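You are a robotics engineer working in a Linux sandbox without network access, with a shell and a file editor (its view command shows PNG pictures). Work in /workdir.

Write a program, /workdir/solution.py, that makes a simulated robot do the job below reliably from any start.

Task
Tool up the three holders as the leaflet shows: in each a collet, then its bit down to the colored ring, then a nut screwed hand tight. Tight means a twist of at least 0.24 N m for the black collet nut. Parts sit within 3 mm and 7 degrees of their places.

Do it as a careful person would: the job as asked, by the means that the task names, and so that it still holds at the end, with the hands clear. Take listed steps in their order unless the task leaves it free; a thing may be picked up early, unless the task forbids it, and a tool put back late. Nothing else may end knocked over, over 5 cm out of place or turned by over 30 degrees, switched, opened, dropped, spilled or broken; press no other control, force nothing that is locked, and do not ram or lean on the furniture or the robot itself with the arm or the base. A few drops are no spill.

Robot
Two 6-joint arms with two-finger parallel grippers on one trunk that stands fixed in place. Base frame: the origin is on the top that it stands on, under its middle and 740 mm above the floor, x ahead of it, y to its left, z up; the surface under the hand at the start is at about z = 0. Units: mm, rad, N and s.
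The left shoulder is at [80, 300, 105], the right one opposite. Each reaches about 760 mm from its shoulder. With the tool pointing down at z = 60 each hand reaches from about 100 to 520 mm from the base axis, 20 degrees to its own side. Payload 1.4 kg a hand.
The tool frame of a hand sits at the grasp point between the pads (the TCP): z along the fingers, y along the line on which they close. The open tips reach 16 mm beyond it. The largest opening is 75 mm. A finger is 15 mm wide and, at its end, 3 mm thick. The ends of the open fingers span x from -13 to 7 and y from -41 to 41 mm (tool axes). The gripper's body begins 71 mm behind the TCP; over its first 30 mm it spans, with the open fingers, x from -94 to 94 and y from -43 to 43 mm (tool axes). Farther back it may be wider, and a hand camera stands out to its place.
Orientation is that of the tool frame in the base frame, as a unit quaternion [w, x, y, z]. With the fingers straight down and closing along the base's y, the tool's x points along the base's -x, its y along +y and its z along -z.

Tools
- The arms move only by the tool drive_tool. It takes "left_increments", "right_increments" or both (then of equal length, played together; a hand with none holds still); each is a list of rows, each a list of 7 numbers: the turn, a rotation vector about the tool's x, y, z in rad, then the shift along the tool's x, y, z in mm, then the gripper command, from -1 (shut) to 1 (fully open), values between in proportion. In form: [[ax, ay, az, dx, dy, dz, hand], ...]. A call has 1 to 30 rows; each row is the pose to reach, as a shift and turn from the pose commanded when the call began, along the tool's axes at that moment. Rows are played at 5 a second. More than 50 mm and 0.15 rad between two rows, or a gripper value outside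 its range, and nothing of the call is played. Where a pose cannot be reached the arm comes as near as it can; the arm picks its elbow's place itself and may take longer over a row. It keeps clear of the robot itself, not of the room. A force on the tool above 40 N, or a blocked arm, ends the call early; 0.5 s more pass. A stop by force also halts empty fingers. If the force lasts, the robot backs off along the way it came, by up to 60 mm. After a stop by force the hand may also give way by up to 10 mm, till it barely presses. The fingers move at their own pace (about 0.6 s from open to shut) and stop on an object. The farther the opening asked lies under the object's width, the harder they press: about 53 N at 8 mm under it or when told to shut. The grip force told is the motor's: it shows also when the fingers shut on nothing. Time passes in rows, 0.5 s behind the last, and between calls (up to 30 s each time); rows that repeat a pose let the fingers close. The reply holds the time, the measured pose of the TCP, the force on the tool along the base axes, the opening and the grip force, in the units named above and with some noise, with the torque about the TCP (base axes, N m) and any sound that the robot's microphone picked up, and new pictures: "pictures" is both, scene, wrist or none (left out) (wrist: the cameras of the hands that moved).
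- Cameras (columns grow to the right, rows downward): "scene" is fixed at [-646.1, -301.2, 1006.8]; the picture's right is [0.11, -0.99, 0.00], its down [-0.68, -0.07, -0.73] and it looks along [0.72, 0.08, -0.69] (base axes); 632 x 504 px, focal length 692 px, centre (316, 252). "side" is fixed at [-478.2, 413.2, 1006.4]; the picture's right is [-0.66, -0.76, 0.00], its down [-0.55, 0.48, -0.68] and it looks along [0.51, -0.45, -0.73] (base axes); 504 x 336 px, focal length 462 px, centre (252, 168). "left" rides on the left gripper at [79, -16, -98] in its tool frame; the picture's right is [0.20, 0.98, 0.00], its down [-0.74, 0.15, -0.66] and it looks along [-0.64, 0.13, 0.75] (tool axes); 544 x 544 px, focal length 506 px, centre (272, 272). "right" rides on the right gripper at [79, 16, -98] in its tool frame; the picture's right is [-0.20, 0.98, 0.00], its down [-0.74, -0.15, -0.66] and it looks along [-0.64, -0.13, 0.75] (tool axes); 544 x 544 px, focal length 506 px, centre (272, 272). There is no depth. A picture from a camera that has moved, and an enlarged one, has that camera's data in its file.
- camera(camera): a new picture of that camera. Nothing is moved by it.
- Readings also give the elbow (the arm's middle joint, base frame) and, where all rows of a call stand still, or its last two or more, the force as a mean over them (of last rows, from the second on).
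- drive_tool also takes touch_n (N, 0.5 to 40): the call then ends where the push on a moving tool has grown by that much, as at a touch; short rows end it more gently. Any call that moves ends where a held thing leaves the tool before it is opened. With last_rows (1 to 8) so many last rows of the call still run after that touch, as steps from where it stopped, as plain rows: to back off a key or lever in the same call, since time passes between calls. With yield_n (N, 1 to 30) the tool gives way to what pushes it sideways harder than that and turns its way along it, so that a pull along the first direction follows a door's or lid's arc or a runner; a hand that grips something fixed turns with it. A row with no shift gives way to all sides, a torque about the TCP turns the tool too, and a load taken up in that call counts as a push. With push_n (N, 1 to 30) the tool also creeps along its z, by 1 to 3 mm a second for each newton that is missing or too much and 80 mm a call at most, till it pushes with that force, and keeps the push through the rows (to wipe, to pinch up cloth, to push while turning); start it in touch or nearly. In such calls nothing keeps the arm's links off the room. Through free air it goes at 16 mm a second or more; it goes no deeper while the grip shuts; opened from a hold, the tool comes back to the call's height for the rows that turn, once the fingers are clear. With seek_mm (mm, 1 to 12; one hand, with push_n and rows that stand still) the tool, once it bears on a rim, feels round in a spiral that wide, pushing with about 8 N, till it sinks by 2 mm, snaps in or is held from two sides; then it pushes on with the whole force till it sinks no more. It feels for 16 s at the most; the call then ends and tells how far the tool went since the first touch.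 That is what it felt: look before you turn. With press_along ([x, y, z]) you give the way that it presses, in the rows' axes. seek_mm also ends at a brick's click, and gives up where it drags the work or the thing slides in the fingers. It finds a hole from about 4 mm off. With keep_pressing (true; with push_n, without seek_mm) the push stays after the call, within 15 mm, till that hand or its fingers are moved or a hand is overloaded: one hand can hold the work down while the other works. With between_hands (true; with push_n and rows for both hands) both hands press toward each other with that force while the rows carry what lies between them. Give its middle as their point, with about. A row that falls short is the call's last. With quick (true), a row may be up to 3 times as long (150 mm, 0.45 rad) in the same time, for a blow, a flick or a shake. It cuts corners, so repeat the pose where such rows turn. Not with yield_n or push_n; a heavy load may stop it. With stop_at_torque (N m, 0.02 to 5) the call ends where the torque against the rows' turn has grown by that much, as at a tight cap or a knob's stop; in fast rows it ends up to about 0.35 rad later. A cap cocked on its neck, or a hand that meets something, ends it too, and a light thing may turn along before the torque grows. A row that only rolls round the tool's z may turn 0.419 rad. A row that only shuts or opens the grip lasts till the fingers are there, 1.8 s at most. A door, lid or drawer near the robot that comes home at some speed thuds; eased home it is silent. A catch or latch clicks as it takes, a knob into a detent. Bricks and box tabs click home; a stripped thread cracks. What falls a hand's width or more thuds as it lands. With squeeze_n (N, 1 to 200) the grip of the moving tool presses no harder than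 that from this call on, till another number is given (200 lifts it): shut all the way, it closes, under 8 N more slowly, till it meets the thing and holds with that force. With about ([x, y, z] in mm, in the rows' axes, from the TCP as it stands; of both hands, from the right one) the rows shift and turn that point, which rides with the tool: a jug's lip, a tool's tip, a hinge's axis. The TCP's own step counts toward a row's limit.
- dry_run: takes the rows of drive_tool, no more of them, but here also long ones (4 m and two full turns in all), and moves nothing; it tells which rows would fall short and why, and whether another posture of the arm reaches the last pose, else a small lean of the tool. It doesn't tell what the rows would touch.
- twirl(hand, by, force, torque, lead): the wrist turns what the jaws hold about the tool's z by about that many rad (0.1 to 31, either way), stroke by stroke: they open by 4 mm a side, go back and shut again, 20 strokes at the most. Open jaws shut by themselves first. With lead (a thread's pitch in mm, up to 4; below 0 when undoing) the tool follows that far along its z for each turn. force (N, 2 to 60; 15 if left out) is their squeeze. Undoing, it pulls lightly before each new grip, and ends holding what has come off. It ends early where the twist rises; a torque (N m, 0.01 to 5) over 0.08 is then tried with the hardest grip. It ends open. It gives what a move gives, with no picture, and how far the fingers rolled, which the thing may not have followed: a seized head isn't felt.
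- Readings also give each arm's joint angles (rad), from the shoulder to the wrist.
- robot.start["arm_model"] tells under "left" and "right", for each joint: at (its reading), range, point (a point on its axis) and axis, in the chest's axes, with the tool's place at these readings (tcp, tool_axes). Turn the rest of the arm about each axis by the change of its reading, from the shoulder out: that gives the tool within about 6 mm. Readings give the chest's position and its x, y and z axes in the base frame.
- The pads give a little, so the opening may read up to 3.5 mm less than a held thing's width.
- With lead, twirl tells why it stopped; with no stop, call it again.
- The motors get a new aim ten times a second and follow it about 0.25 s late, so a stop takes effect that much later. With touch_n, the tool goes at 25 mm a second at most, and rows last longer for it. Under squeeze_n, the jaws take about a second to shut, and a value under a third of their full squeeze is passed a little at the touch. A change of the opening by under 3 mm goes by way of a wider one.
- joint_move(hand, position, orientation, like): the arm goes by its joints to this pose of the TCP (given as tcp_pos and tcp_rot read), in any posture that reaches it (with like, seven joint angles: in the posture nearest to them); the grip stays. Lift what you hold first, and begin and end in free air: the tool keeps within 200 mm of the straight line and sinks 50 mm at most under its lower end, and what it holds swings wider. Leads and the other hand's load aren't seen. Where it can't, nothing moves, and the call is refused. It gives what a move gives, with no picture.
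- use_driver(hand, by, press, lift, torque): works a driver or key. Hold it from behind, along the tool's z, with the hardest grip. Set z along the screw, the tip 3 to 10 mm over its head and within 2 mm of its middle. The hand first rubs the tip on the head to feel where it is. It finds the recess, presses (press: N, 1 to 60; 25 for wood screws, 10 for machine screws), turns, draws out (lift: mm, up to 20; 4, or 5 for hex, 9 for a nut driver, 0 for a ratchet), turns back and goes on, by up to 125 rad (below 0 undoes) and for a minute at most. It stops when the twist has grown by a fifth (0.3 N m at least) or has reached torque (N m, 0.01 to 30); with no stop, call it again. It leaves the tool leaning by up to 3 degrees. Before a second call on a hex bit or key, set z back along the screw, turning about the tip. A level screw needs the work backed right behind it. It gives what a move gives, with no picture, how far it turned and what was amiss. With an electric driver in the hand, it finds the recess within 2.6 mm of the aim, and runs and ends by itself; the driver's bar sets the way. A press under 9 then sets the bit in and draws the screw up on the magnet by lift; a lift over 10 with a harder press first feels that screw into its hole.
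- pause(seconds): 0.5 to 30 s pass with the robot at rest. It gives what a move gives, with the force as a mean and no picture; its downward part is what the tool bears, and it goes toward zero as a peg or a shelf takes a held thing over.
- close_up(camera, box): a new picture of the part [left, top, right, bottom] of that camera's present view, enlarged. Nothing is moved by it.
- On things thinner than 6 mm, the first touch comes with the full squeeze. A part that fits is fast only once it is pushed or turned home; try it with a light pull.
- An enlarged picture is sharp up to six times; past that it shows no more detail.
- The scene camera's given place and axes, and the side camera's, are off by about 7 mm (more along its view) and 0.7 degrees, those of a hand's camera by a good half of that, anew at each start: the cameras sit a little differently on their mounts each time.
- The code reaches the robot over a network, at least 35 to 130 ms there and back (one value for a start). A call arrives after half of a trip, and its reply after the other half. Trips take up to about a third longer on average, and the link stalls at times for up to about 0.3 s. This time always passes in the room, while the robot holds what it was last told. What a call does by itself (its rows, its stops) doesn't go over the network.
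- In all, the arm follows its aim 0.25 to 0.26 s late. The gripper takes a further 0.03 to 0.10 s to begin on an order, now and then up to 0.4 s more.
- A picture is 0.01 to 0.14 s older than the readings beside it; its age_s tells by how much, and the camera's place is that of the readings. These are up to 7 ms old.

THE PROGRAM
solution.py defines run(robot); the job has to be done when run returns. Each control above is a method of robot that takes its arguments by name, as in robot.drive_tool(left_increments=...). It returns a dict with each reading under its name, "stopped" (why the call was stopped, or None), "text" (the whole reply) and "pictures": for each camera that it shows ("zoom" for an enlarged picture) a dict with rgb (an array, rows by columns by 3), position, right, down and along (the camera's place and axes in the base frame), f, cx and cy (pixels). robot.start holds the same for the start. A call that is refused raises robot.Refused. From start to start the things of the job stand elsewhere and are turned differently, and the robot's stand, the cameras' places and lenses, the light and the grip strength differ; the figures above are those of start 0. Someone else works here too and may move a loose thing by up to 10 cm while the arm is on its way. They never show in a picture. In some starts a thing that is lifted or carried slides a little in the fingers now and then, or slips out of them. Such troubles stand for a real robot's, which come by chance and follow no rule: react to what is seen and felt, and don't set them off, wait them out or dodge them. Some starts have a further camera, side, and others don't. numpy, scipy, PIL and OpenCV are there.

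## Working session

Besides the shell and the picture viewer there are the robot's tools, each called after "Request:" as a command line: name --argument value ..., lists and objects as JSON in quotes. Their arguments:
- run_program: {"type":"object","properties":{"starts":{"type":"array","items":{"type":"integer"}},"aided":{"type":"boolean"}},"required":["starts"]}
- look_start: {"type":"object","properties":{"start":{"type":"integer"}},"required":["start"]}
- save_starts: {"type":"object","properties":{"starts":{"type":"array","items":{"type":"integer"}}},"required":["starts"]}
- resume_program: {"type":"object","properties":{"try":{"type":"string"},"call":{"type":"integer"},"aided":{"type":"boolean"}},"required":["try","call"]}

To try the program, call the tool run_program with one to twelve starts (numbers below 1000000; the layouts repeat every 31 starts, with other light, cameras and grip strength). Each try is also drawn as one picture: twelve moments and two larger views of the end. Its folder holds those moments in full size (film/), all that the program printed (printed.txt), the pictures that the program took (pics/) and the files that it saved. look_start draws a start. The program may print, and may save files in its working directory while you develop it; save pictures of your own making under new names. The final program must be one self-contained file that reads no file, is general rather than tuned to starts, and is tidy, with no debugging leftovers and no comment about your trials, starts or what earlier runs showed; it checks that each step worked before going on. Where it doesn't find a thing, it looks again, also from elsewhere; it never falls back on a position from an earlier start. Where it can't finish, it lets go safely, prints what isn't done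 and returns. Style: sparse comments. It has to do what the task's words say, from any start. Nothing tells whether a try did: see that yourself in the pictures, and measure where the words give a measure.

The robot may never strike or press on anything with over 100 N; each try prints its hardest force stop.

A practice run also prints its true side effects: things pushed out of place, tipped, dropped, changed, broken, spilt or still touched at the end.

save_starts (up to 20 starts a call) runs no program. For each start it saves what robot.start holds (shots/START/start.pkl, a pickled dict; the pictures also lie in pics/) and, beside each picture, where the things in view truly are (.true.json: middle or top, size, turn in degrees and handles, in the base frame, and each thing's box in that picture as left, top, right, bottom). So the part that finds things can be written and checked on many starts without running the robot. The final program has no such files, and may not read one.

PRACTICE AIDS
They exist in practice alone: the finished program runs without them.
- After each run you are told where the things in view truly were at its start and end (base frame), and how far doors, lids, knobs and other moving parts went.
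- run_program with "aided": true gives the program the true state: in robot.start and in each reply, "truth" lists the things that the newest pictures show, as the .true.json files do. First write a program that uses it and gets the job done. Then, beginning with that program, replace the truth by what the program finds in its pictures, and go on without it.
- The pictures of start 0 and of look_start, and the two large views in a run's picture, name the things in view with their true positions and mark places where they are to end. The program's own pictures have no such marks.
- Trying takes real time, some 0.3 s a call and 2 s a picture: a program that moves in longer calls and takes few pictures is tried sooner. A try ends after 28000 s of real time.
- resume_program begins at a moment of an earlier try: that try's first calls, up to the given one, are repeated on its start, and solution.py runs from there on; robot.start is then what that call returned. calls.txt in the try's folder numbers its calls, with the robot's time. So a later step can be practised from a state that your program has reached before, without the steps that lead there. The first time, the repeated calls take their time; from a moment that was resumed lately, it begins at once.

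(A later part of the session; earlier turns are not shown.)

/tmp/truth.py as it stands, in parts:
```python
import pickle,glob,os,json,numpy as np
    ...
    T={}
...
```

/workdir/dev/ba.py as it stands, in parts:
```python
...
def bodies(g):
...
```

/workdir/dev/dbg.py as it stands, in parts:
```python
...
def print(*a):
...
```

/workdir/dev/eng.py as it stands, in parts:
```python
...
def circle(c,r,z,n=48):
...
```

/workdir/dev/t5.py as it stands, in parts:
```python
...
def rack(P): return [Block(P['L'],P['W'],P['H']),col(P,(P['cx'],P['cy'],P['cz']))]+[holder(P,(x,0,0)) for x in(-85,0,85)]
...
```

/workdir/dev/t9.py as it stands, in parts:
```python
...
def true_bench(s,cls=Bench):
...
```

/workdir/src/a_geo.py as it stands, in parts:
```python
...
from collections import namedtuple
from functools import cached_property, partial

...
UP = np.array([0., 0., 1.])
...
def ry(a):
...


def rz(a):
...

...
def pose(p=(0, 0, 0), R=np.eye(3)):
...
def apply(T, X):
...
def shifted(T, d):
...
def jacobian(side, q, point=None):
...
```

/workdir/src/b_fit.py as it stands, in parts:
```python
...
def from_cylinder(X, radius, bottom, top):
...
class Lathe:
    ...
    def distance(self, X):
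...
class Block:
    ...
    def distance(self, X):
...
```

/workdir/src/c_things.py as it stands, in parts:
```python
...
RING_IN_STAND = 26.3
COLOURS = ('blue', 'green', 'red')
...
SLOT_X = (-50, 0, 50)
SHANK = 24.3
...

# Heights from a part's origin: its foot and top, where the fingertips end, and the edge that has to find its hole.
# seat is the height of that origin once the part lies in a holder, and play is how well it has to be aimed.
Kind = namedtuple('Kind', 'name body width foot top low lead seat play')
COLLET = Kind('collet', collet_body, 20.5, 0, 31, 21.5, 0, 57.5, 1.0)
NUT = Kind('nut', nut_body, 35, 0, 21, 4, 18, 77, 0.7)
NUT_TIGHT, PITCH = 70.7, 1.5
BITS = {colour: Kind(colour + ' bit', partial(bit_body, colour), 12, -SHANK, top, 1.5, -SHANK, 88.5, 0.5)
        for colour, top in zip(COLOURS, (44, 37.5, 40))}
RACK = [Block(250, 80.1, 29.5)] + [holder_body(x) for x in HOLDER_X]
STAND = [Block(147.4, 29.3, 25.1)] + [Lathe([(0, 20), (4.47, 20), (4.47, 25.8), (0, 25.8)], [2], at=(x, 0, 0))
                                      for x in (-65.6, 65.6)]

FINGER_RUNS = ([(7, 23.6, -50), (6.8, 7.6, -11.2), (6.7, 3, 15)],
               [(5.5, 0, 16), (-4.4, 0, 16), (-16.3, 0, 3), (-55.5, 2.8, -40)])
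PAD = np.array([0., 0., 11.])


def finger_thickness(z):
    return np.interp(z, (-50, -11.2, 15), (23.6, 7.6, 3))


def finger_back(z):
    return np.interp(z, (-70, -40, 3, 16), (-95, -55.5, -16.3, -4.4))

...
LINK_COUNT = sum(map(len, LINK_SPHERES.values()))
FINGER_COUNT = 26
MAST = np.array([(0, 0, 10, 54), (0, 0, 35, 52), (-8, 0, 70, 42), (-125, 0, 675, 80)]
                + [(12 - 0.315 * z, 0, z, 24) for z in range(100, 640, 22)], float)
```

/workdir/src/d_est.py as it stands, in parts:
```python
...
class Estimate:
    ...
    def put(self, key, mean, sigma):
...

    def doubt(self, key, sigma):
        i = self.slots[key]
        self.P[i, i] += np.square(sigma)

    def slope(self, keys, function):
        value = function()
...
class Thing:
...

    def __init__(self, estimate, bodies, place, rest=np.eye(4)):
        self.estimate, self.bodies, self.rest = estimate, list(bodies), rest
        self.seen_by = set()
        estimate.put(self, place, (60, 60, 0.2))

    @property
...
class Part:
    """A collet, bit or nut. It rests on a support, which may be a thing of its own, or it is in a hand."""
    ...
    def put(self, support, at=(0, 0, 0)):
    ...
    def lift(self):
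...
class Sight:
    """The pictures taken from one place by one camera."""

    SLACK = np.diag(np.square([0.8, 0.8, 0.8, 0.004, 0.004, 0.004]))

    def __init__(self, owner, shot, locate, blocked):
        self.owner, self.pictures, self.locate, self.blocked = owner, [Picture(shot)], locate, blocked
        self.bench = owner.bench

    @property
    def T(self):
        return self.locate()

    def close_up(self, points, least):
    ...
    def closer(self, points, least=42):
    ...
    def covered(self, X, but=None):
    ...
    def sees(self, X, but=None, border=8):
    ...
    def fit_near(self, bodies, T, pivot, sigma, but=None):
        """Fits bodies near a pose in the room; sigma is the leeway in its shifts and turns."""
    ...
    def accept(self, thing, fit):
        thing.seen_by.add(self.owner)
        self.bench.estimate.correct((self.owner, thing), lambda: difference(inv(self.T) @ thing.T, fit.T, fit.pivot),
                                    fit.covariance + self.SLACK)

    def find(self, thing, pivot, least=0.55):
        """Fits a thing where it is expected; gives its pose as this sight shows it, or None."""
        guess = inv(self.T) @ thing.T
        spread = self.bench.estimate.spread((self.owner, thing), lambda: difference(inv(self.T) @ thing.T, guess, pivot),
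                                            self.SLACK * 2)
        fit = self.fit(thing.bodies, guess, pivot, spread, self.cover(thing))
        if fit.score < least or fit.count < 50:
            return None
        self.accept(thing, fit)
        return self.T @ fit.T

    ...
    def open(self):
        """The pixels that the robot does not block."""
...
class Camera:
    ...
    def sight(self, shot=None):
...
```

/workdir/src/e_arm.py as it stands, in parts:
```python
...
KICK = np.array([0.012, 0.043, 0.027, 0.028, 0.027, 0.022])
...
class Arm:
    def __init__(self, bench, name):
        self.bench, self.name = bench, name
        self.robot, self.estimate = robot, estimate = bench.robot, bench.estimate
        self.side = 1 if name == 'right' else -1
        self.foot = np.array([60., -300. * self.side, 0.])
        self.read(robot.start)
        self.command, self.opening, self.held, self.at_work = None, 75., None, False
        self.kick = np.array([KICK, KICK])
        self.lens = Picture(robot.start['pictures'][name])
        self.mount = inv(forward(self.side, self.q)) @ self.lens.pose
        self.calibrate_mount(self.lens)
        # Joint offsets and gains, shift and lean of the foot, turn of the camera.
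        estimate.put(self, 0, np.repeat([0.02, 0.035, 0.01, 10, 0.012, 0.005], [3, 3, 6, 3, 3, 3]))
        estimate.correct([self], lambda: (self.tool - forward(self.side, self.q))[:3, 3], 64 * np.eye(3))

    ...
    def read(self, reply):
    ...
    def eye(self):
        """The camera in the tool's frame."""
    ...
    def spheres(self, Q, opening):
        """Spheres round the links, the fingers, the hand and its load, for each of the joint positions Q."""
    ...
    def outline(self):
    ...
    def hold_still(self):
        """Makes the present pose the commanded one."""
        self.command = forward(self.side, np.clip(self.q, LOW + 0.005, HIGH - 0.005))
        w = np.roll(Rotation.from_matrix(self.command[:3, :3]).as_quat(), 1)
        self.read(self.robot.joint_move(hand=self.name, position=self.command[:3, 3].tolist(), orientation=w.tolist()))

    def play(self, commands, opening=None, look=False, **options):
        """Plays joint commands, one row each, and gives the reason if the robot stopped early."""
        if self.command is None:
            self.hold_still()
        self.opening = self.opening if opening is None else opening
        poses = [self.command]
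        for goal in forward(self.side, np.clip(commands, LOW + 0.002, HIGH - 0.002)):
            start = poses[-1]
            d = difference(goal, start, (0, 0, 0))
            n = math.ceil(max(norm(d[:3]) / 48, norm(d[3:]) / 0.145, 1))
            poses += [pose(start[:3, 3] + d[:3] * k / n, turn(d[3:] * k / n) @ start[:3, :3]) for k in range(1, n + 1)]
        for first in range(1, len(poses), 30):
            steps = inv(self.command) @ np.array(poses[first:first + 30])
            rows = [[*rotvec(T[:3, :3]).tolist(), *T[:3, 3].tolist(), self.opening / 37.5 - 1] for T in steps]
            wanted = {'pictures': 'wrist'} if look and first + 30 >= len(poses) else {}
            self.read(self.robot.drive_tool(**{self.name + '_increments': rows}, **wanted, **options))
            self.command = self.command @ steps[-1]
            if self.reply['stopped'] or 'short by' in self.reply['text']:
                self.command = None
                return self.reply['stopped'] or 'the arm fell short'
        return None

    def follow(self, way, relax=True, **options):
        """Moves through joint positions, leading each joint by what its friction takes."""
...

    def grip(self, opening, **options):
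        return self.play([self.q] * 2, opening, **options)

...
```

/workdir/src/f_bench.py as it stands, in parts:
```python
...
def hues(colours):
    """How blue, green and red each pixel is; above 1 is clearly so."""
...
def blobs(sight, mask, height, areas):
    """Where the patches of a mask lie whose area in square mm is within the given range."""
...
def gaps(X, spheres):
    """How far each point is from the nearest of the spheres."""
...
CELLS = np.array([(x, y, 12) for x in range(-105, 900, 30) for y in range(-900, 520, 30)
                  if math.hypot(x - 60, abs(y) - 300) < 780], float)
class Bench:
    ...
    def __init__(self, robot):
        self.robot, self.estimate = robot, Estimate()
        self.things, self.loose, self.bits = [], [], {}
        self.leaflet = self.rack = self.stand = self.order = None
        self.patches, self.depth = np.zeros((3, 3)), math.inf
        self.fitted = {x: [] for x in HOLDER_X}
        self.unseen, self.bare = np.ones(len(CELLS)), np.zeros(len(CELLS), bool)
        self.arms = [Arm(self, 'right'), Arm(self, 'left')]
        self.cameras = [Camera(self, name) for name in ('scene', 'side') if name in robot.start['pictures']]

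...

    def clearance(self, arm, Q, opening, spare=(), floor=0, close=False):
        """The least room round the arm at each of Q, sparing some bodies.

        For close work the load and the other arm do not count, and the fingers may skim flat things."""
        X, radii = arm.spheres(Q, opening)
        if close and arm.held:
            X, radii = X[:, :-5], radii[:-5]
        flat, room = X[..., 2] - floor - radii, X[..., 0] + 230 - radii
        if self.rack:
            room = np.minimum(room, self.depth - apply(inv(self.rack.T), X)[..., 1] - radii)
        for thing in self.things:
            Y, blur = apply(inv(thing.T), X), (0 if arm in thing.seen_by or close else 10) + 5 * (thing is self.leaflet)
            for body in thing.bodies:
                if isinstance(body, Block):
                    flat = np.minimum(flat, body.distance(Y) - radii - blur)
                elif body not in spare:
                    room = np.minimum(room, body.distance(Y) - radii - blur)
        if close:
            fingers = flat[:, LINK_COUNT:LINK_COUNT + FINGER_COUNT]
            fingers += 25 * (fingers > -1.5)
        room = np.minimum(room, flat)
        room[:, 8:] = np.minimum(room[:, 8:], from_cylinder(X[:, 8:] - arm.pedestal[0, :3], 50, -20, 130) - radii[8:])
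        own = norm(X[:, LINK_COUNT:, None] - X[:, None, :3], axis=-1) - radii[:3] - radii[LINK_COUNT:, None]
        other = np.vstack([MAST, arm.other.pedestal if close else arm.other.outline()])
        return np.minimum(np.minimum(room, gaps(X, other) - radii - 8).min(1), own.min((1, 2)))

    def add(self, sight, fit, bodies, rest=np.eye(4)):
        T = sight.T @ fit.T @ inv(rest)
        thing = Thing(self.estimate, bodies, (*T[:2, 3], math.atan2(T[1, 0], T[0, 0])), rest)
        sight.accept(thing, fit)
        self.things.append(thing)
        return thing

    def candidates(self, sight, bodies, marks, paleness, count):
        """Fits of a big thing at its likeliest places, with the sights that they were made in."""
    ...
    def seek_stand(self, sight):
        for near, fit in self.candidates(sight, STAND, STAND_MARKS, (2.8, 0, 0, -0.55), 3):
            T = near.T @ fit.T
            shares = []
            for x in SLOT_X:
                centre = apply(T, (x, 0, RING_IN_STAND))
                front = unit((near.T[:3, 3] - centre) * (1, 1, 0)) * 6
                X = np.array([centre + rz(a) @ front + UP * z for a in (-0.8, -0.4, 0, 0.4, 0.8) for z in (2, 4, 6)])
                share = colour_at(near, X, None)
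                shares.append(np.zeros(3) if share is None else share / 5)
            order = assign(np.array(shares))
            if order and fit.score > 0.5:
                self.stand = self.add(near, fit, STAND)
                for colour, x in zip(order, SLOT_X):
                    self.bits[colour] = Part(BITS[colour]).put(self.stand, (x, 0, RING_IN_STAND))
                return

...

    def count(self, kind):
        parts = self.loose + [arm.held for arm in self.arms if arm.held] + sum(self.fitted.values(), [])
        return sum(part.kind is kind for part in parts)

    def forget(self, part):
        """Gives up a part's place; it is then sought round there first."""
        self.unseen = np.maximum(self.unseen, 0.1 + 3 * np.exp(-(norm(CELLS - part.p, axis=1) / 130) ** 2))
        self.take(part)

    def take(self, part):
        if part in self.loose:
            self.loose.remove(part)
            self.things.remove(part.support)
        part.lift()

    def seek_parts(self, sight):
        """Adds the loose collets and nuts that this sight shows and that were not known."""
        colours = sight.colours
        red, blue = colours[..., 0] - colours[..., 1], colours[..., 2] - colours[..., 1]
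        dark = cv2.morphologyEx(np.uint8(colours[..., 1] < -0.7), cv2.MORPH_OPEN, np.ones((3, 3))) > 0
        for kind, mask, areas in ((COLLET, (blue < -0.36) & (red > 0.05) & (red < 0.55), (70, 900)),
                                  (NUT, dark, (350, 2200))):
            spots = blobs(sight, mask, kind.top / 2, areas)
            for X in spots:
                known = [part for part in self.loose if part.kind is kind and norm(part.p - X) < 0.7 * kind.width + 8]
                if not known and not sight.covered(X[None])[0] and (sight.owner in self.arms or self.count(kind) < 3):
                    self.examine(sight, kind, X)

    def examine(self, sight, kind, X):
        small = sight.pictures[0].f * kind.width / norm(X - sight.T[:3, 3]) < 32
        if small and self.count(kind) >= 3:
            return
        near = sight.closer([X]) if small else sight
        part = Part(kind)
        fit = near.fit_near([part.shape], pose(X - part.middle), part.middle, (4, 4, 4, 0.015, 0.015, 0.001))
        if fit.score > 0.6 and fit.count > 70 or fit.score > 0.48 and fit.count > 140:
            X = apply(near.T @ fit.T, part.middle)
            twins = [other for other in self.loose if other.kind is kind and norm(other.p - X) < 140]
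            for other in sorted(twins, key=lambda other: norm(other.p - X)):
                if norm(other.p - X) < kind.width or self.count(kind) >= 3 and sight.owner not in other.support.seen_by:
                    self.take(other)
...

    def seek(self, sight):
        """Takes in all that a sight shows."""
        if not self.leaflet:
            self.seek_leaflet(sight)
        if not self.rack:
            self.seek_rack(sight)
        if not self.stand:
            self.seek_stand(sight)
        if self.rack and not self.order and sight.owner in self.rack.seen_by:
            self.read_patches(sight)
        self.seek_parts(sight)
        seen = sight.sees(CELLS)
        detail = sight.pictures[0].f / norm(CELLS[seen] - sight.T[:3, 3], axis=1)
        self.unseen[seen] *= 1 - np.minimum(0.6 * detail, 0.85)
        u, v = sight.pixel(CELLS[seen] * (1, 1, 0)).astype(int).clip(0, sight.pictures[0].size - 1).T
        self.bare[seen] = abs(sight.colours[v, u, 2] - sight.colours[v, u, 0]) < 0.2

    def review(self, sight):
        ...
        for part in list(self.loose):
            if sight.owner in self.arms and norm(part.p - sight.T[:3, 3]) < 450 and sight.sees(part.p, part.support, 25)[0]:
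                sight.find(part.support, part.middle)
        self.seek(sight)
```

```bash
cd /workdir && cat > dev/t12.py <<'E'
from lib import *
from t9 import *
D=pickle.load(open('/workdir/runs/016_start12/dry.pkl','rb'))
B=true_bench(12);A=B.arms[0];A.estimate.x[A.estimate.slots[A]]=0
L=pickle.load(open('/workdir/runs/015_start0/log.pkl','rb'))
extra=[np.array(l[3]['right_joint angles'])[[0,1,3,4,5,6]] for l in L if l[0] in (33,36,39,42,45)]
def feats(q):
    X,r=A.spheres(q,75);X=X[0];n=LINK_COUNT
    G={'fing':slice(n,n+26),'body':slice(n+26,n+34),'cam':slice(n+34,n+37),'wr':slice(8,n)}
    out={}
    for k,s in G.items():
        out[k+'-ped']=(from_cylinder(X[s]-A.foot,50,-20,130)-r[s]).min()
        out[k+'-sh']=(norm(X[s]-(A.foot+rz(q[0])@(20,0,105)),axis=1)-r[s]-50).min()
        out[k+'-up']=(norm(X[s,None]-X[None,:3],axis=-1)-r[:3]-r[s,None]).min()
        out[k+'-mast']=(gaps(X[s],MAST)-r[s]).min()
    return out
rows=[(feats(d[0]),0 if 'every' in d[4] else 1 if 'no clear' in d[4] else 2,d) for d in D]
keys=list(rows[0][0])
F=np.array([[f[k] for k in keys] for f,_,_ in rows]);y=np.array([c for _,c,_ in rows])
for i,k in enumerate(keys): print(k,np.sort(F[y==0,i])[:8].round())
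lo=F[y==0].min(0)
for q in extra:
    f=np.array(list(feats(q).values()));j=np.argsort(f-lo)[:3];print('start0',q.round(2),[(keys[i],f[i].round()) for i in j])
for f,c,d in zip(F,y,[r[2] for r in rows]):
    if c==1:
        j=np.argsort(f-lo)[:3];print(d[0].round(2),[(keys[i],int(f[i])) for i in j],d[4].split('short by')[1][:22])
E
cd dev && python3 t12.py | cut -c1-220 | head -120
```

```text
fing-ped [ 3. 11. 12. 13. 14. 18. 19. 19.]
fing-sh [-8. -1.  0.  1.  5.  5.  5.  5.]
fing-up [ 9. 19. 28. 29. 30. 32. 34. 34.]
fing-mast [ 7.  7.  8.  8. 12. 12. 16. 17.]
body-ped [30. 36. 39. 40. 44. 45. 45. 45.]
body-sh [15. 25. 28. 29. 29. 29. 32. 34.]
body-up [33. 41. 42. 52. 53. 53. 53. 53.]
body-mast [ 6. 13. 25. 26. 35. 35. 38. 41.]
cam-ped [ 5.  6. 15. 16. 20. 23. 25. 25.]
cam-sh [-2. -1.  1.  8. 11. 14. 14. 15.]
cam-up [ 5.  7.  8.  8. 10. 14. 15. 16.]
cam-mast [13. 14. 17. 18. 26. 28. 28. 30.]
wr-ped [31. 44. 50. 50. 53. 57. 60. 63.]
wr-sh [17. 30. 35. 36. 39. 42. 49. 49.]
wr-up [25. 34. 39. 41. 42. 44. 49. 50.]
wr-mast [ 5. 14. 19. 27. 33. 40. 41. 43.]
start0 [ 1.58 -0.52  2.37  1.23  1.6   0.57] [('body-ped', np.float64(52.0)), ('body-sh', np.float64(40.0)), ('fing-sh', np.float64(17.0))]
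start0 [ 1.59 -0.52  2.37  1.24  1.6   0.58] [('body-ped', np.float64(51.0)), ('fing-sh', np.float64(15.0)), ('body-sh', np.float64(39.0))]
start0 [ 1.59 -0.52  2.37  1.23  1.6   0.57] [('body-ped', np.float64(52.0)), ('fing-sh', np.float64(17.0)), ('body-sh', np.float64(41.0))]
start0 [ 1.58 -0.52  2.37  1.22  1.6   0.57] [('body-ped', np.float64(53.0)), ('body-sh', np.float64(41.0)), ('fing-sh', np.float64(19.0))]
start0 [ 1.58 -0.53  2.38  1.24  1.6   0.57] [('body-ped', np.float64(50.0)), ('fing-sh', np.float64(15.0)), ('body-sh', np.float64(39.0))]
[ 1.9  -1.18  2.98  0.39  2.1   0.35] [('wr-ped', 13), ('wr-sh', 2), ('body-ped', 23)]  205.0 mm and 1.117 ra
[ 0.82 -0.54  2.45  1.43  0.8  -1.85] [('body-ped', 32), ('fing-ped', 8), ('fing-sh', -1)]  39.0 mm and 0.454 rad
[ 2.02 -0.62  2.41  1.36  2.08  1.6 ] [('fing-ped', 6), ('fing-sh', -4), ('body-ped', 36)]  72.0 mm and 0.157 rad
[ 0.45 -0.58  2.5   1.25  2.13  1.63] [('body-ped', 30), ('fing-sh', -6), ('body-sh', 17)]  7.0 mm and 0.087 rad;
[ 0.81 -0.56  2.56  1.17  1.84  1.67] [('body-sh', 13), ('fing-sh', -8), ('body-ped', 30)]  43.0 mm and 0.227 rad
[ 1.54 -0.13  2.17  0.91  1.55 -0.13] [('fing-mast', 5), ('body-mast', 32), ('cam-sh', 49)]  8.0 mm and 0.035 rad;
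[ 0.55 -0.6   2.64  1.05  1.71  1.22] [('body-sh', 2), ('body-ped', 21), ('fing-sh', -11)]  40.0 mm and 0.157 rad
[ 0.38 -0.66  2.58  1.09  1.18 -1.22] [('body-sh', 10), ('body-ped', 27), ('fing-sh', -5)]  18.0 mm and 0.227 rad
[-0.89 -0.95  2.78  0.5   0.94 -0.51] [('cam-ped', 18), ('cam-sh', 10), ('wr-ped', 58)]  59.0 mm and 0.419 rad
[-0.17 -0.73  2.39  1.32  1.39 -0.82] [('fing-sh', -4), ('fing-ped', 8), ('body-ped', 39)]  4.0 mm and 0.017 rad;
[ 1.42 -0.44  2.54  1.08  1.55  0.57] [('body-sh', 14), ('body-ped', 33), ('fing-sh', 3)]  129.0 mm and 0.454 ra
[1.23 0.52 1.72 1.36 1.3  0.49] [('fing-mast', 0), ('cam-mast', 61), ('body-mast', 58)]  4.0 mm and 0.017 rad;
[1.44 0.17 1.77 1.39 1.41 0.67] [('fing-mast', 0), ('cam-mast', 53), ('body-mast', 48)]  4.0 mm and 0.017 rad;
[-0.44 -0.59  2.39  1.4   1.44  1.18] [('fing-ped', 3), ('fing-sh', -7), ('body-up', 42)]  4.0 mm and 0.07 rad; 
[ 0.41 -0.87  2.73  0.51  1.62  0.05] [('cam-sh', -3), ('cam-ped', 8), ('wr-ped', 68)]  45.0 mm and 0.279 rad
[ 1.67 -0.49  2.68  1.03  1.77 -1.16] [('body-sh', 1), ('body-ped', 19), ('fing-ped', 0)]  84.0 mm and 1.204 rad
[ 1.64  0.08  2.27  1.26  1.82 -0.45] [('wr-mast', 14), ('cam-up', 27), ('body-mast', 40)]  45.0 mm and 0.506 rad
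[ 0.81 -0.47  2.54  0.65  1.43 -0.31] [('cam-sh', -1), ('cam-ped', 17), ('cam-up', 55)]  77.0 mm and 0.471 rad
[ 0.09 -0.67  2.42  1.45  0.91 -1.67] [('fing-ped', 2), ('body-ped', 31), ('fing-sh', -4)]  9.0 mm and 0.122 rad;
[ 0.89 -0.16  2.5   1.03  1.33  0.79] [('body-sh', 36), ('fing-sh', 17), ('body-ped', 56)]  55.0 mm and 0.122 rad
[ 1.41 -0.51  2.49  1.11  1.61  0.67] [('body-ped', 38), ('body-sh', 23), ('fing-sh', 6)]  40.0 mm and 0.122 rad
[ 1.71 -0.42  2.59 -0.06  1.99  0.24] [('fing-mast', 0), ('cam-mast', 27), ('body-mast', 22)]  23.0 mm and 0.087 rad
[ 1.57  0.37  1.6   1.17  1.55 -1.27] [('fing-mast', 9), ('body-mast', 31), ('wr-mast', 71)]  35.0 mm and 0.262 rad
[ 1.55 -0.07  2.53  1.1   1.99 -0.73] [('body-sh', 23), ('fing-sh', 2), ('fing-ped', 14)]  26.0 mm and 0.384 rad
[ 0.77 -0.35  2.57  1.12  0.67 -1.81] [('body-sh', 33), ('body-ped', 52), ('fing-sh', 24)]  12.0 mm and 0.122 rad
[ 2.01 -0.08  2.46  0.9   2.02 -1.25] [('fing-mast', 0), ('wr-mast', 7), ('body-mast', 28)]  159.0 mm and 1.71 rad
[ 0.65 -1.04  2.83  0.67  2.05  0.52] [('wr-ped', 31), ('body-ped', 31), ('wr-sh', 19)]  53.0 mm and 0.297 rad
[ 1.75 -0.16  2.35  1.31  1.75 -0.45] [('cam-up', 9), ('fing-sh', 4), ('fing-ped', 16)]  35.0 mm and 0.401 rad
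[ 1.84 -0.43  2.38  1.14  1.51 -0.95] [('fing-sh', 23), ('body-ped', 63), ('body-sh', 50)]  33.0 mm and 0.367 rad
[ 1.04 -0.73  2.89  0.06  1.16 -0.3 ] [('wr-up', 39), ('wr-sh', 36), ('wr-ped', 50)]  187.0 mm and 1.152 ra
[ 2.   -0.69  2.67  1.09  2.2   1.45] [('body-sh', -1), ('body-ped', 17), ('fing-sh', -4)]  82.0 mm and 0.244 rad
[ 2.08 -0.08  2.52  1.13  2.14 -0.86] [('body-sh', 33), ('body-ped', 51), ('fing-sh', 14)]  53.0 mm and 0.785 rad
[ 2.42  0.02  2.49  1.07  1.95 -0.66] [('body-sh', 35), ('fing-ped', 24), ('fing-sh', 15)]  178.0 mm and 2.112 ra
[ 1.51  0.25  1.72  1.14  1.4  -1.37] [('fing-mast', 15), ('body-mast', 30), ('wr-mast', 82)]  14.0 mm and 0.105 rad
[ 1.87 -1.17  2.92  0.26  1.85  0.13] [('wr-ped', 38), ('wr-up', 33), ('wr-sh', 26)]  217.0 mm and 1.239 ra
[ 1.41 -0.    2.3   1.29  1.46  0.23] [('cam-up', 15), ('fing-ped', 28), ('fing-mast', 38)]  70.0 mm and 0.367 rad
[ 1.24 -0.64  2.38  1.36  1.32 -1.4 ] [('fing-sh', -7), ('fing-ped', 7), ('body-ped', 42)]  48.0 mm and 0.681 rad
[ 1.37 -1.06  2.83  0.35  1.61  0.02] [('cam-sh', 16), ('cam-ped', 25), ('wr-ped', 56)]  162.0 mm and 0.977 ra
[-1.34 -0.22  2.5   1.33  1.1   0.73] [('fing-sh', -14), ('body-ped', 24), ('fing-ped', -1)]  11.0 mm and 0.244 rad
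```

```bash
cd /workdir && cat >> dev/t12.py <<'E'
print('-----')
def box(X,lo,hi):
    c,h=(np.array(lo)+hi)/2,(np.array(hi)-lo)/2;d=abs(X-c)-h
    return norm(np.maximum(d,0),axis=-1)+np.minimum(d.max(-1),0)
Q=np.array([d[0] for d in D]+extra);y=np.r_[y,[1]*len(extra)]
X,r=A.spheres(Q,75);X=X[:,LINK_COUNT:]-A.foot;r=r[LINK_COUNT:]
res=[]
for a0 in (-60,-45,-30):
 for a in (30,45,60):
  for b in (50,70,85,100,115,130):
    for h in (20,40,60,80,100,130):
        d=(box(X,(a0,-b,0),(a,b,h))-r).min(1);m=d[y==0].min();res.append(((d[y==1]<m).sum(),(d[-5:]<m).sum(),a0,a,b,h,m.round()))
for x in sorted(res,reverse=True)[:12]: print(x)
# picture of where hands were: top view of the lowest hand spheres
im=np.full((800,800,3),255,np.uint8)
for Xi,c in zip(X,y):
    if c==0:
        for p,rr in zip(Xi,r):
            if p[2]-rr<70: cv2.circle(im,(int(400-p[1]*2),int(400-p[0]*2)),int(2*rr),(200,255,200),-1)
for Xi in X[-1:]:
    for p,rr in zip(Xi,r): cv2.circle(im,(int(400-p[1]*2),int(400-p[0]*2)),int(2*rr),(0,0,255) if p[2]-rr<100 else (255,150,0),1)
cv2.circle(im,(400,400),100,(0,0,0),1);cv2.imwrite('/workdir/v/own.png',im)
E
cd dev && python3 t12.py | sed -n '/-----/,$p' | cut -c1-220
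```

```text
-----
(np.int64(25), np.int64(5), -45, 30, 100, 100, np.float64(-9.0))
(np.int64(25), np.int64(5), -60, 30, 100, 100, np.float64(-9.0))
(np.int64(24), np.int64(5), -45, 30, 100, 80, np.float64(-5.0))
(np.int64(24), np.int64(5), -60, 45, 115, 100, np.float64(-20.0))
(np.int64(24), np.int64(5), -60, 30, 100, 80, np.float64(-5.0))
(np.int64(23), np.int64(5), -30, 30, 100, 100, np.float64(-9.0))
(np.int64(23), np.int64(5), -45, 45, 115, 100, np.float64(-20.0))
(np.int64(23), np.int64(5), -60, 60, 130, 130, np.float64(-39.0))
(np.int64(22), np.int64(5), -30, 45, 115, 100, np.float64(-20.0))
(np.int64(22), np.int64(5), -30, 30, 100, 80, np.float64(-5.0))
(np.int64(22), np.int64(5), -45, 60, 130, 130, np.float64(-39.0))
(np.int64(21), np.int64(2), -60, 60, 115, 100, np.float64(-26.0))
```

View /workdir/v/own.png

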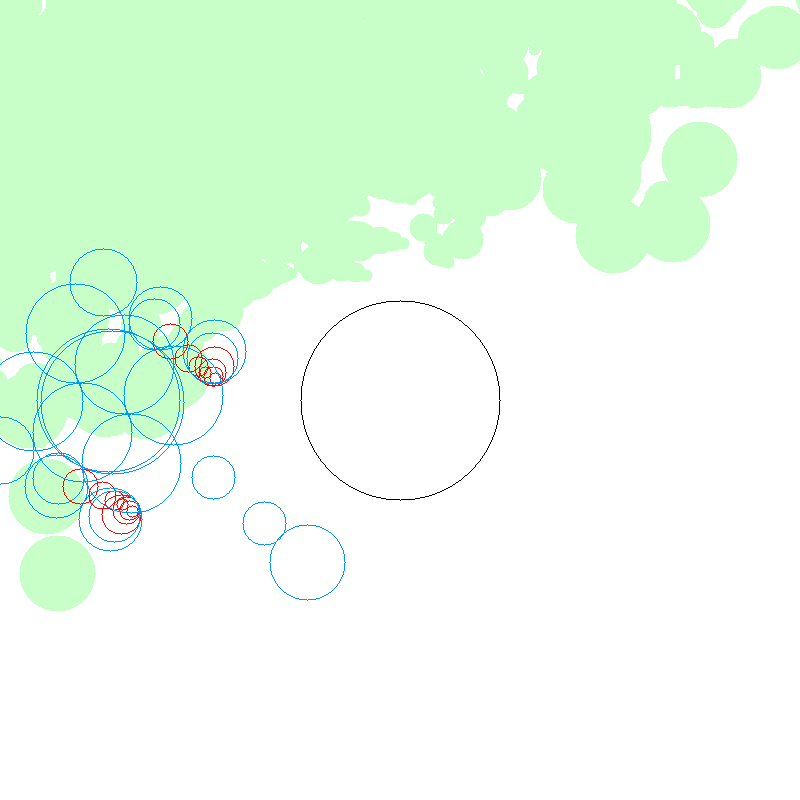

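```bash
cd /workdir && grep -v "fit#" runs/015_start11/printed.txt | cut -c1-250 | tail -32 | head -22; python3 - <<'E'
import pickle,numpy as np
L=pickle.load(open('/workdir/runs/015_start11/log.pkl','rb'))
for l in L[-4:]:
    print(l[0],l[1],l[3].get('time'),l[3].get('right_tcp_pos'),l[3].get('right_finger_gap'),[x for x in l[3].get('text','').split('\n') if not x.startswith(('left','right_','chest'))])
E
ls runs/015_start11/film
```

```text
      glide 34 [294.48  35.79  66.35] err [-0.26 -3.57  1.08] F [0.4 0.3 0.5] gap 53.7
      settle True 2 [ 0.26 -4.44  0.45] -> [-0.97 -0.04  0.59]
      glide 37 [295.43  38.07  38.59] err [-1.39 -1.03  1.73] F [-1.7 -2.2 -0.3] gap 53.7
      settle True 3 [-1.41 -1.03  1.73] -> [-0.29  0.18  0.5 ]
      glide 42 [295.36  37.99  45.08] err [-1.1  -1.92 -5.42] F [-1.3 -1.4 -4.1] gap 18.9
  !! 43 drive_tool stopped in row 6 (right hand): the held thing left the tool; the commanded pose is now the measured one ["right joints allow a turn about the tool's z of: [2.094, -1.92]", 'stopped in row 6 (right hand): the held thing left the too
      glide 43 [292.17  32.43  99.51] err [ -0.84  -0.13 -10.15] F [-0.8  0.   0.2] gap 0.0
TROUBLE stopped in row 6 (right hand): the held thing left the tool; the commanded pose is now the measured one
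Traceback (most recent call last):
  File "solution.py", line 1737, in run
    _run(spy)
    ~~~~^^^^^
  File "solution.py", line 1684, in run
    Job(robot).work()
    ~~~~~~~~~~~~~~~^^
  File "solution.py", line 1669, in work
    self.bring((COLLET, BITS[colour], NUT)[stage], x)
    ~~~~~~~~~~^^^^^^^^^^^^^^^^^^^^^^^^^^^^^^^^^^^^^^^
  File "solution.py", line 1637, in bring
    self.pick(part, out)
    ~~~~~~~~~^^^^^^^^^^^
  File "solution.py", line 1750, in g
40 drive_tool 52.3 [298.8, 31.8, 38.8] 53.7 ['time: 52.3', "right joints allow a turn about the tool's z of: [2.094, -1.92]"]
41 drive_tool 53.8 [299.0, 31.6, 38.8] 18.9 ['time: 53.8', "right joints allow a turn about the tool's z of: [2.094, -1.92]"]
42 drive_tool 54.7 [297.9, 29.6, 39.5] 18.9 ['time: 54.7', "right joints allow a turn about the tool's z of: [2.094, -1.92]"]
43 drive_tool 56.9 [295.4, 26.0, 89.4] 0.0 ['time: 56.9', "right joints allow a turn about the tool's z of: [2.094, -1.92]", 'stopped in row 6 (right hand): the held thing left the tool; the commanded pose is now the measured one']
00_0s.png
01_6s.png
02_12s.png
03_18s.png
04_23s.png
05_28s.png
06_28s.png
07_36s.png
08_43s.png
09_49s.png
10_55s.png
11_57s.png
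```

```bash
cd /workdir && mkdir -p old && cp -r src old/src_v1 && python3 - <<'E'
import re
def sub(f,a,b):
    s=open(f).read(); assert s.count(a)==1,(f,a,s.count(a)); open(f,'w').write(s.replace(a,b))
f='src/c_things.py'
sub(f,'''# Heights from a part's origin: its foot and top, where the fingertips end, and the edge that has to find its hole.
# seat is the height of that origin once the part lies in a holder, and play is how well it has to be aimed.
Kind = namedtuple('Kind', 'name body width foot top low lead seat play')
COLLET = Kind('collet', collet_body, 20.5, 0, 31, 21.5, 0, 57.5, 1.0)
NUT = Kind('nut', nut_body, 35, 0, 21, 4, 18, 77, 0.7)
NUT_TIGHT, PITCH = 70.7, 1.5
BITS = {colour: Kind(colour + ' bit', partial(bit_body, colour), 12, -SHANK, top, 1.5, -SHANK, 88.5, 0.5)
        for colour, top in zip(COLOURS, (44, 37.5, 40))}
''','''# Heights from a part's origin: its foot and top, where the fingertips end, and the edge that has to find its hole.
# seat is the height of that origin once the part lies in a holder, and play is how well it has to be aimed.
Kind = namedtuple('Kind', 'name number body width foot top low lead seat play')
COLLET = Kind('collet', 3, collet_body, 20.5, 0, 31, 21.5, 0, 57.5, 1.0)
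NUT = Kind('nut', 3, nut_body, 35, 0, 21, 4, 18, 77, 0.7)
BITS = {colour: Kind(colour + ' bit', 1, partial(bit_body, colour), 12, -SHANK, top, 1.5, -SHANK, 88.5, 0.5)
        for colour, top in zip(COLOURS, (44, 37.5, 40))}
NUT_TIGHT, PITCH = 70.7, 1.5


def standing(kind):
    return pose(-UP * kind.foot)


def upturned(kind):
    return pose(UP * kind.top, ry(math.pi))


def lying(kind):
    return pose(UP * 7.8, ry(1.45)) if kind is COLLET else pose(UP * kind.width / 2, ry(math.pi / 2))


''')
sub(f,'''MAST = np.array(''','''PLINTH = Block(76, 200, 70)
MAST = np.array(''')
f='src/d_est.py'
sub(f,'''        self.seen_by = set()
''','''        self.seen_by = set()
        self.slack = np.diag(np.square(np.repeat([0.8, 0.004] if abs(rest[2, 2]) > 0.9 else [1.5, 0.05], 3)))
''')
sub(f,'''    SLACK = np.diag(np.square([0.8, 0.8, 0.8, 0.004, 0.004, 0.004]))

''','')
sub(f,'fit.covariance + self.SLACK)','fit.covariance + thing.slack)')
sub(f,'self.SLACK * 2)','thing.slack * 2)')
sub(f,'''    def doubt(self, key, sigma):
        i = self.slots[key]
        self.P[i, i] += np.square(sigma)

''','')
sub(f,'''    def __init__(self, estimate, bodies, place, rest=np.eye(4)):''','''    def __init__(self, estimate, bodies, place, rest=np.eye(4), sigma=60):''')
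sub(f,'estimate.put(self, place, (60, 60, 0.2))','estimate.put(self, place, (sigma, sigma, 0.2))')

f='src/e_arm.py'
sub(f,'''        self.read(self.robot.joint_move(hand=self.name, position=self.command[:3, 3].tolist(), orientation=w.tolist()))
''','''        with suppress(self.robot.Refused):
            self.read(self.robot.joint_move(hand=self.name, position=self.command[:3, 3].tolist(), orientation=w.tolist()))
''')
sub(f,'''                self.command = None
                return self.reply['stopped'] or 'the arm fell short'
''','''                self.command = None
                self.wary += 6 * ("robot's body" in self.reply['text'])
                return self.reply['stopped'] or 'the arm fell short'
''')
sub(f,'''        self.kick = np.array([KICK, KICK])
''','''        self.kick, self.wary = np.array([KICK, KICK]), 0
''')
sub(f,'''    def grip(self, opening, **options):''','''    def lower(self, depth):
        """Lowers the hand by the shoulder alone: friction holds the other joints, so it does not stray."""
        end = self.q + np.eye(6)[1] * depth / jacobian(self.side, self.q)[2, 1] * -1
        return self.follow(np.linspace(self.q, end, 2 + int(abs(depth) / 2.5))[1:])

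    def grip(self, opening, **options):''')
sub(f,"end = self.q + np.eye(6)[1] * depth / jacobian(self.side, self.q)[2, 1] * -1","end = self.q - np.eye(6)[1] * depth / jacobian(self.side, self.q)[2, 1]")
sub('src/a_geo.py','from functools import','from contextlib import suppress\nfrom functools import')

f='src/f_bench.py'
sub(f,'''        self.things, self.loose, self.bits = [], [], {}
''','''        self.things, self.loose, self.fallen, self.unrest = [], [], set(), 0
''')
s=open(f).read()
a=s.index('    def clearance(');b=s.index('    def add(')
s=s[:a]+'''    def clearance(self, arm, Q, opening, spare=(), floor=0, close=False):
        """The least room round the arm at each of Q, sparing some bodies.

        For close work the load and the other arm do not count, and the fingers may skim the table and spared blocks."""
        X, radii = arm.spheres(Q, opening)
        if close and arm.held:
            X, radii = X[:, :-5], radii[:-5]
        flat, room = X[..., 2] - floor - radii, X[..., 0] + 230 - radii
        if self.rack:
            room = np.minimum(room, self.depth - apply(inv(self.rack.T), X)[..., 1] - radii)
        for thing in self.things:
            Y, blur = apply(inv(thing.T), X), (0 if arm in thing.seen_by or close else 10) + 5 * (thing is self.leaflet)
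            for body in thing.bodies:
                if body not in spare:
                    room = np.minimum(room, body.distance(Y) - radii - blur)
                elif isinstance(body, Block):
                    flat = np.minimum(flat, body.distance(Y) - radii)
        if close:
            fingers = flat[:, LINK_COUNT:LINK_COUNT + FINGER_COUNT]
            fingers += 25 * (fingers > -1.5)
        robot = gaps(X, np.vstack([MAST, arm.other.pedestal if close else arm.other.outline()]))
        ends, hand = X[:, 8:], X[:, LINK_COUNT:]
        robot[:, 8:] = np.minimum.reduce([robot[:, 8:], from_cylinder(ends - arm.foot, 50, -20, 130)]
                                         + [PLINTH.distance(ends - each.foot + (7, 0, 0)) for each in self.arms])
        upper_arm = (norm(hand[:, :, None] - X[:, None, :3], axis=-1) - radii[:3]).min(2)
        robot[:, LINK_COUNT:] = np.minimum(robot[:, LINK_COUNT:], upper_arm)
        return np.minimum.reduce([room, flat, robot - radii - 9 - arm.wary]).min(1)

    def vacant(self, X, margin, but=None):
        """Which points are that far from all things."""
        return np.all([body.distance(apply(inv(thing.T), X)) > margin
                       for thing in self.things if thing is not but for body in thing.bodies], axis=0)

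'''+s[b:]
a=s.index('    def count(');b=s.index('    def seek(self')
s=s[:a]+'''    def count(self, kind):
        parts = self.loose + [arm.held for arm in self.arms if arm.held] + sum(self.fitted.values(), [])
        return sum(part.kind is kind for part in parts)

    def suspect(self, X):
        """Has the next search begin round a place."""
        self.unseen = np.maximum(self.unseen, 0.1 + 3 * np.exp(-(norm((CELLS - X)[:, :2], axis=1) / 130) ** 2))

    def take(self, part):
        support = part.support
        self.loose.remove(part)
        part.lift()
        if not support.bodies:
            self.things.remove(support)

    def forget(self, part):
        self.suspect(part.p)
        self.take(part)

    def seek_parts(self, sight):
        """Adds the loose parts that this sight shows and that were not known."""
        colours = sight.colours
        red, blue = colours[..., 0] - colours[..., 1], colours[..., 2] - colours[..., 1]
        dark = cv2.morphologyEx(np.uint8(colours[..., 1] < -0.7), cv2.MORPH_OPEN, np.ones((3, 3))) > 0
        marks = [(COLLET, (blue < -0.36) & (red > 0.05) & (red < 0.55), 15, (70, 900)), (NUT, dark, 11, (350, 2200))]
        marks += [(kind, hues(colours)[..., i] > 1, 8, (25, 220)) for i, kind in enumerate(BITS.values()) if kind in self.fallen]
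        for kind, mask, height, areas in marks:
            for X in blobs(sight, mask, height, areas)[:12]:
                known = any(part.kind is kind and norm(part.p - X) < 0.7 * kind.width + 8 for part in self.loose)
                wanted = self.count(kind) < kind.number or sight.owner in self.arms and kind.number > 1
                if wanted and not known and not sight.covered(X[None])[0]:
                    self.examine(sight, kind, X)

    def examine(self, sight, kind, X):
        """Adds a part of the given kind if one is at X, in the way of resting that fits best."""
        part, size = Part(kind), sight.pictures[0].f * kind.width / norm(X - sight.T[:3, 3])
        if size < 32 and self.count(kind) >= kind.number:
            return None
        guesses = [] if kind.foot else [(standing(kind), 0, 0.015, 0.001)]
        if kind in self.fallen:
            guesses += [] if kind.foot else [(upturned(kind), 0, 0.015, 0.001)]
            guesses += [(lying(kind), yaw, 0.04, 0.15) for yaw in np.arange(12) * math.pi / 6]
        near = sight.closer([X], np.clip(size * 50 / kind.width, 42, 200)) if kind in self.fallen or size < 32 else sight
        fits = []
        for rest, yaw, lean, spin in guesses:
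            T = pose(R=rz(yaw)) @ rest
            T = shifted(T, (X - apply(T, part.middle)) * (1, 1, 0))
            fits.append((near.fit_near([part.shape], T, part.middle, (4, 4, 4, lean, lean, spin)), rest))
        fit, rest = max(fits, key=lambda pair: pair[0].score * min(pair[0].count, 200) ** 0.3)
        if not (fit.score > 0.6 and fit.count > 70 or fit.score > 0.48 and fit.count > 140 and rest[2, 2] > 0.9):
            return None
        X = apply(near.T @ fit.T, part.middle)
        twins = [other for other in self.loose if other.kind is kind and norm(other.p - X) < 140]
        for other in sorted(twins, key=lambda other: norm(other.p - X)):
            if norm(other.p - X) < kind.width or self.count(kind) >= kind.number and sight.owner not in other.support.seen_by:
                self.take(other)
        self.loose.append(part.put(self.add(near, fit, [], rest)))
        return part

'''+s[b:]
s=s.replace('''                for colour, x in zip(order, SLOT_X):
                    self.bits[colour] = Part(BITS[colour]).put(self.stand, (x, 0, RING_IN_STAND))
''','''                self.loose += [Part(BITS[colour]).put(self.stand, (x, 0, RING_IN_STAND)) for colour, x in zip(order, SLOT_X)]
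''')
s=s.replace('''            if sight.owner in self.arms and norm(part.p - sight.T[:3, 3]) < 450 and sight.sees(part.p, part.support, 25)[0]:
''','''            near = sight.owner in self.arms and norm(part.p - sight.T[:3, 3]) < 450
            if near and part.support not in (self.stand, self.rack) and sight.sees(part.p, part.support, 25)[0]:
''')
open(f,'w').write(s)
E
grep -n "bits\b" src/*.py | head
```

```text
src/h_job.py:273:            parts = [self.bits[kind.name.split()[0]]]
src/h_job.py:311:            raise Trouble('the bits are not to be found')
```

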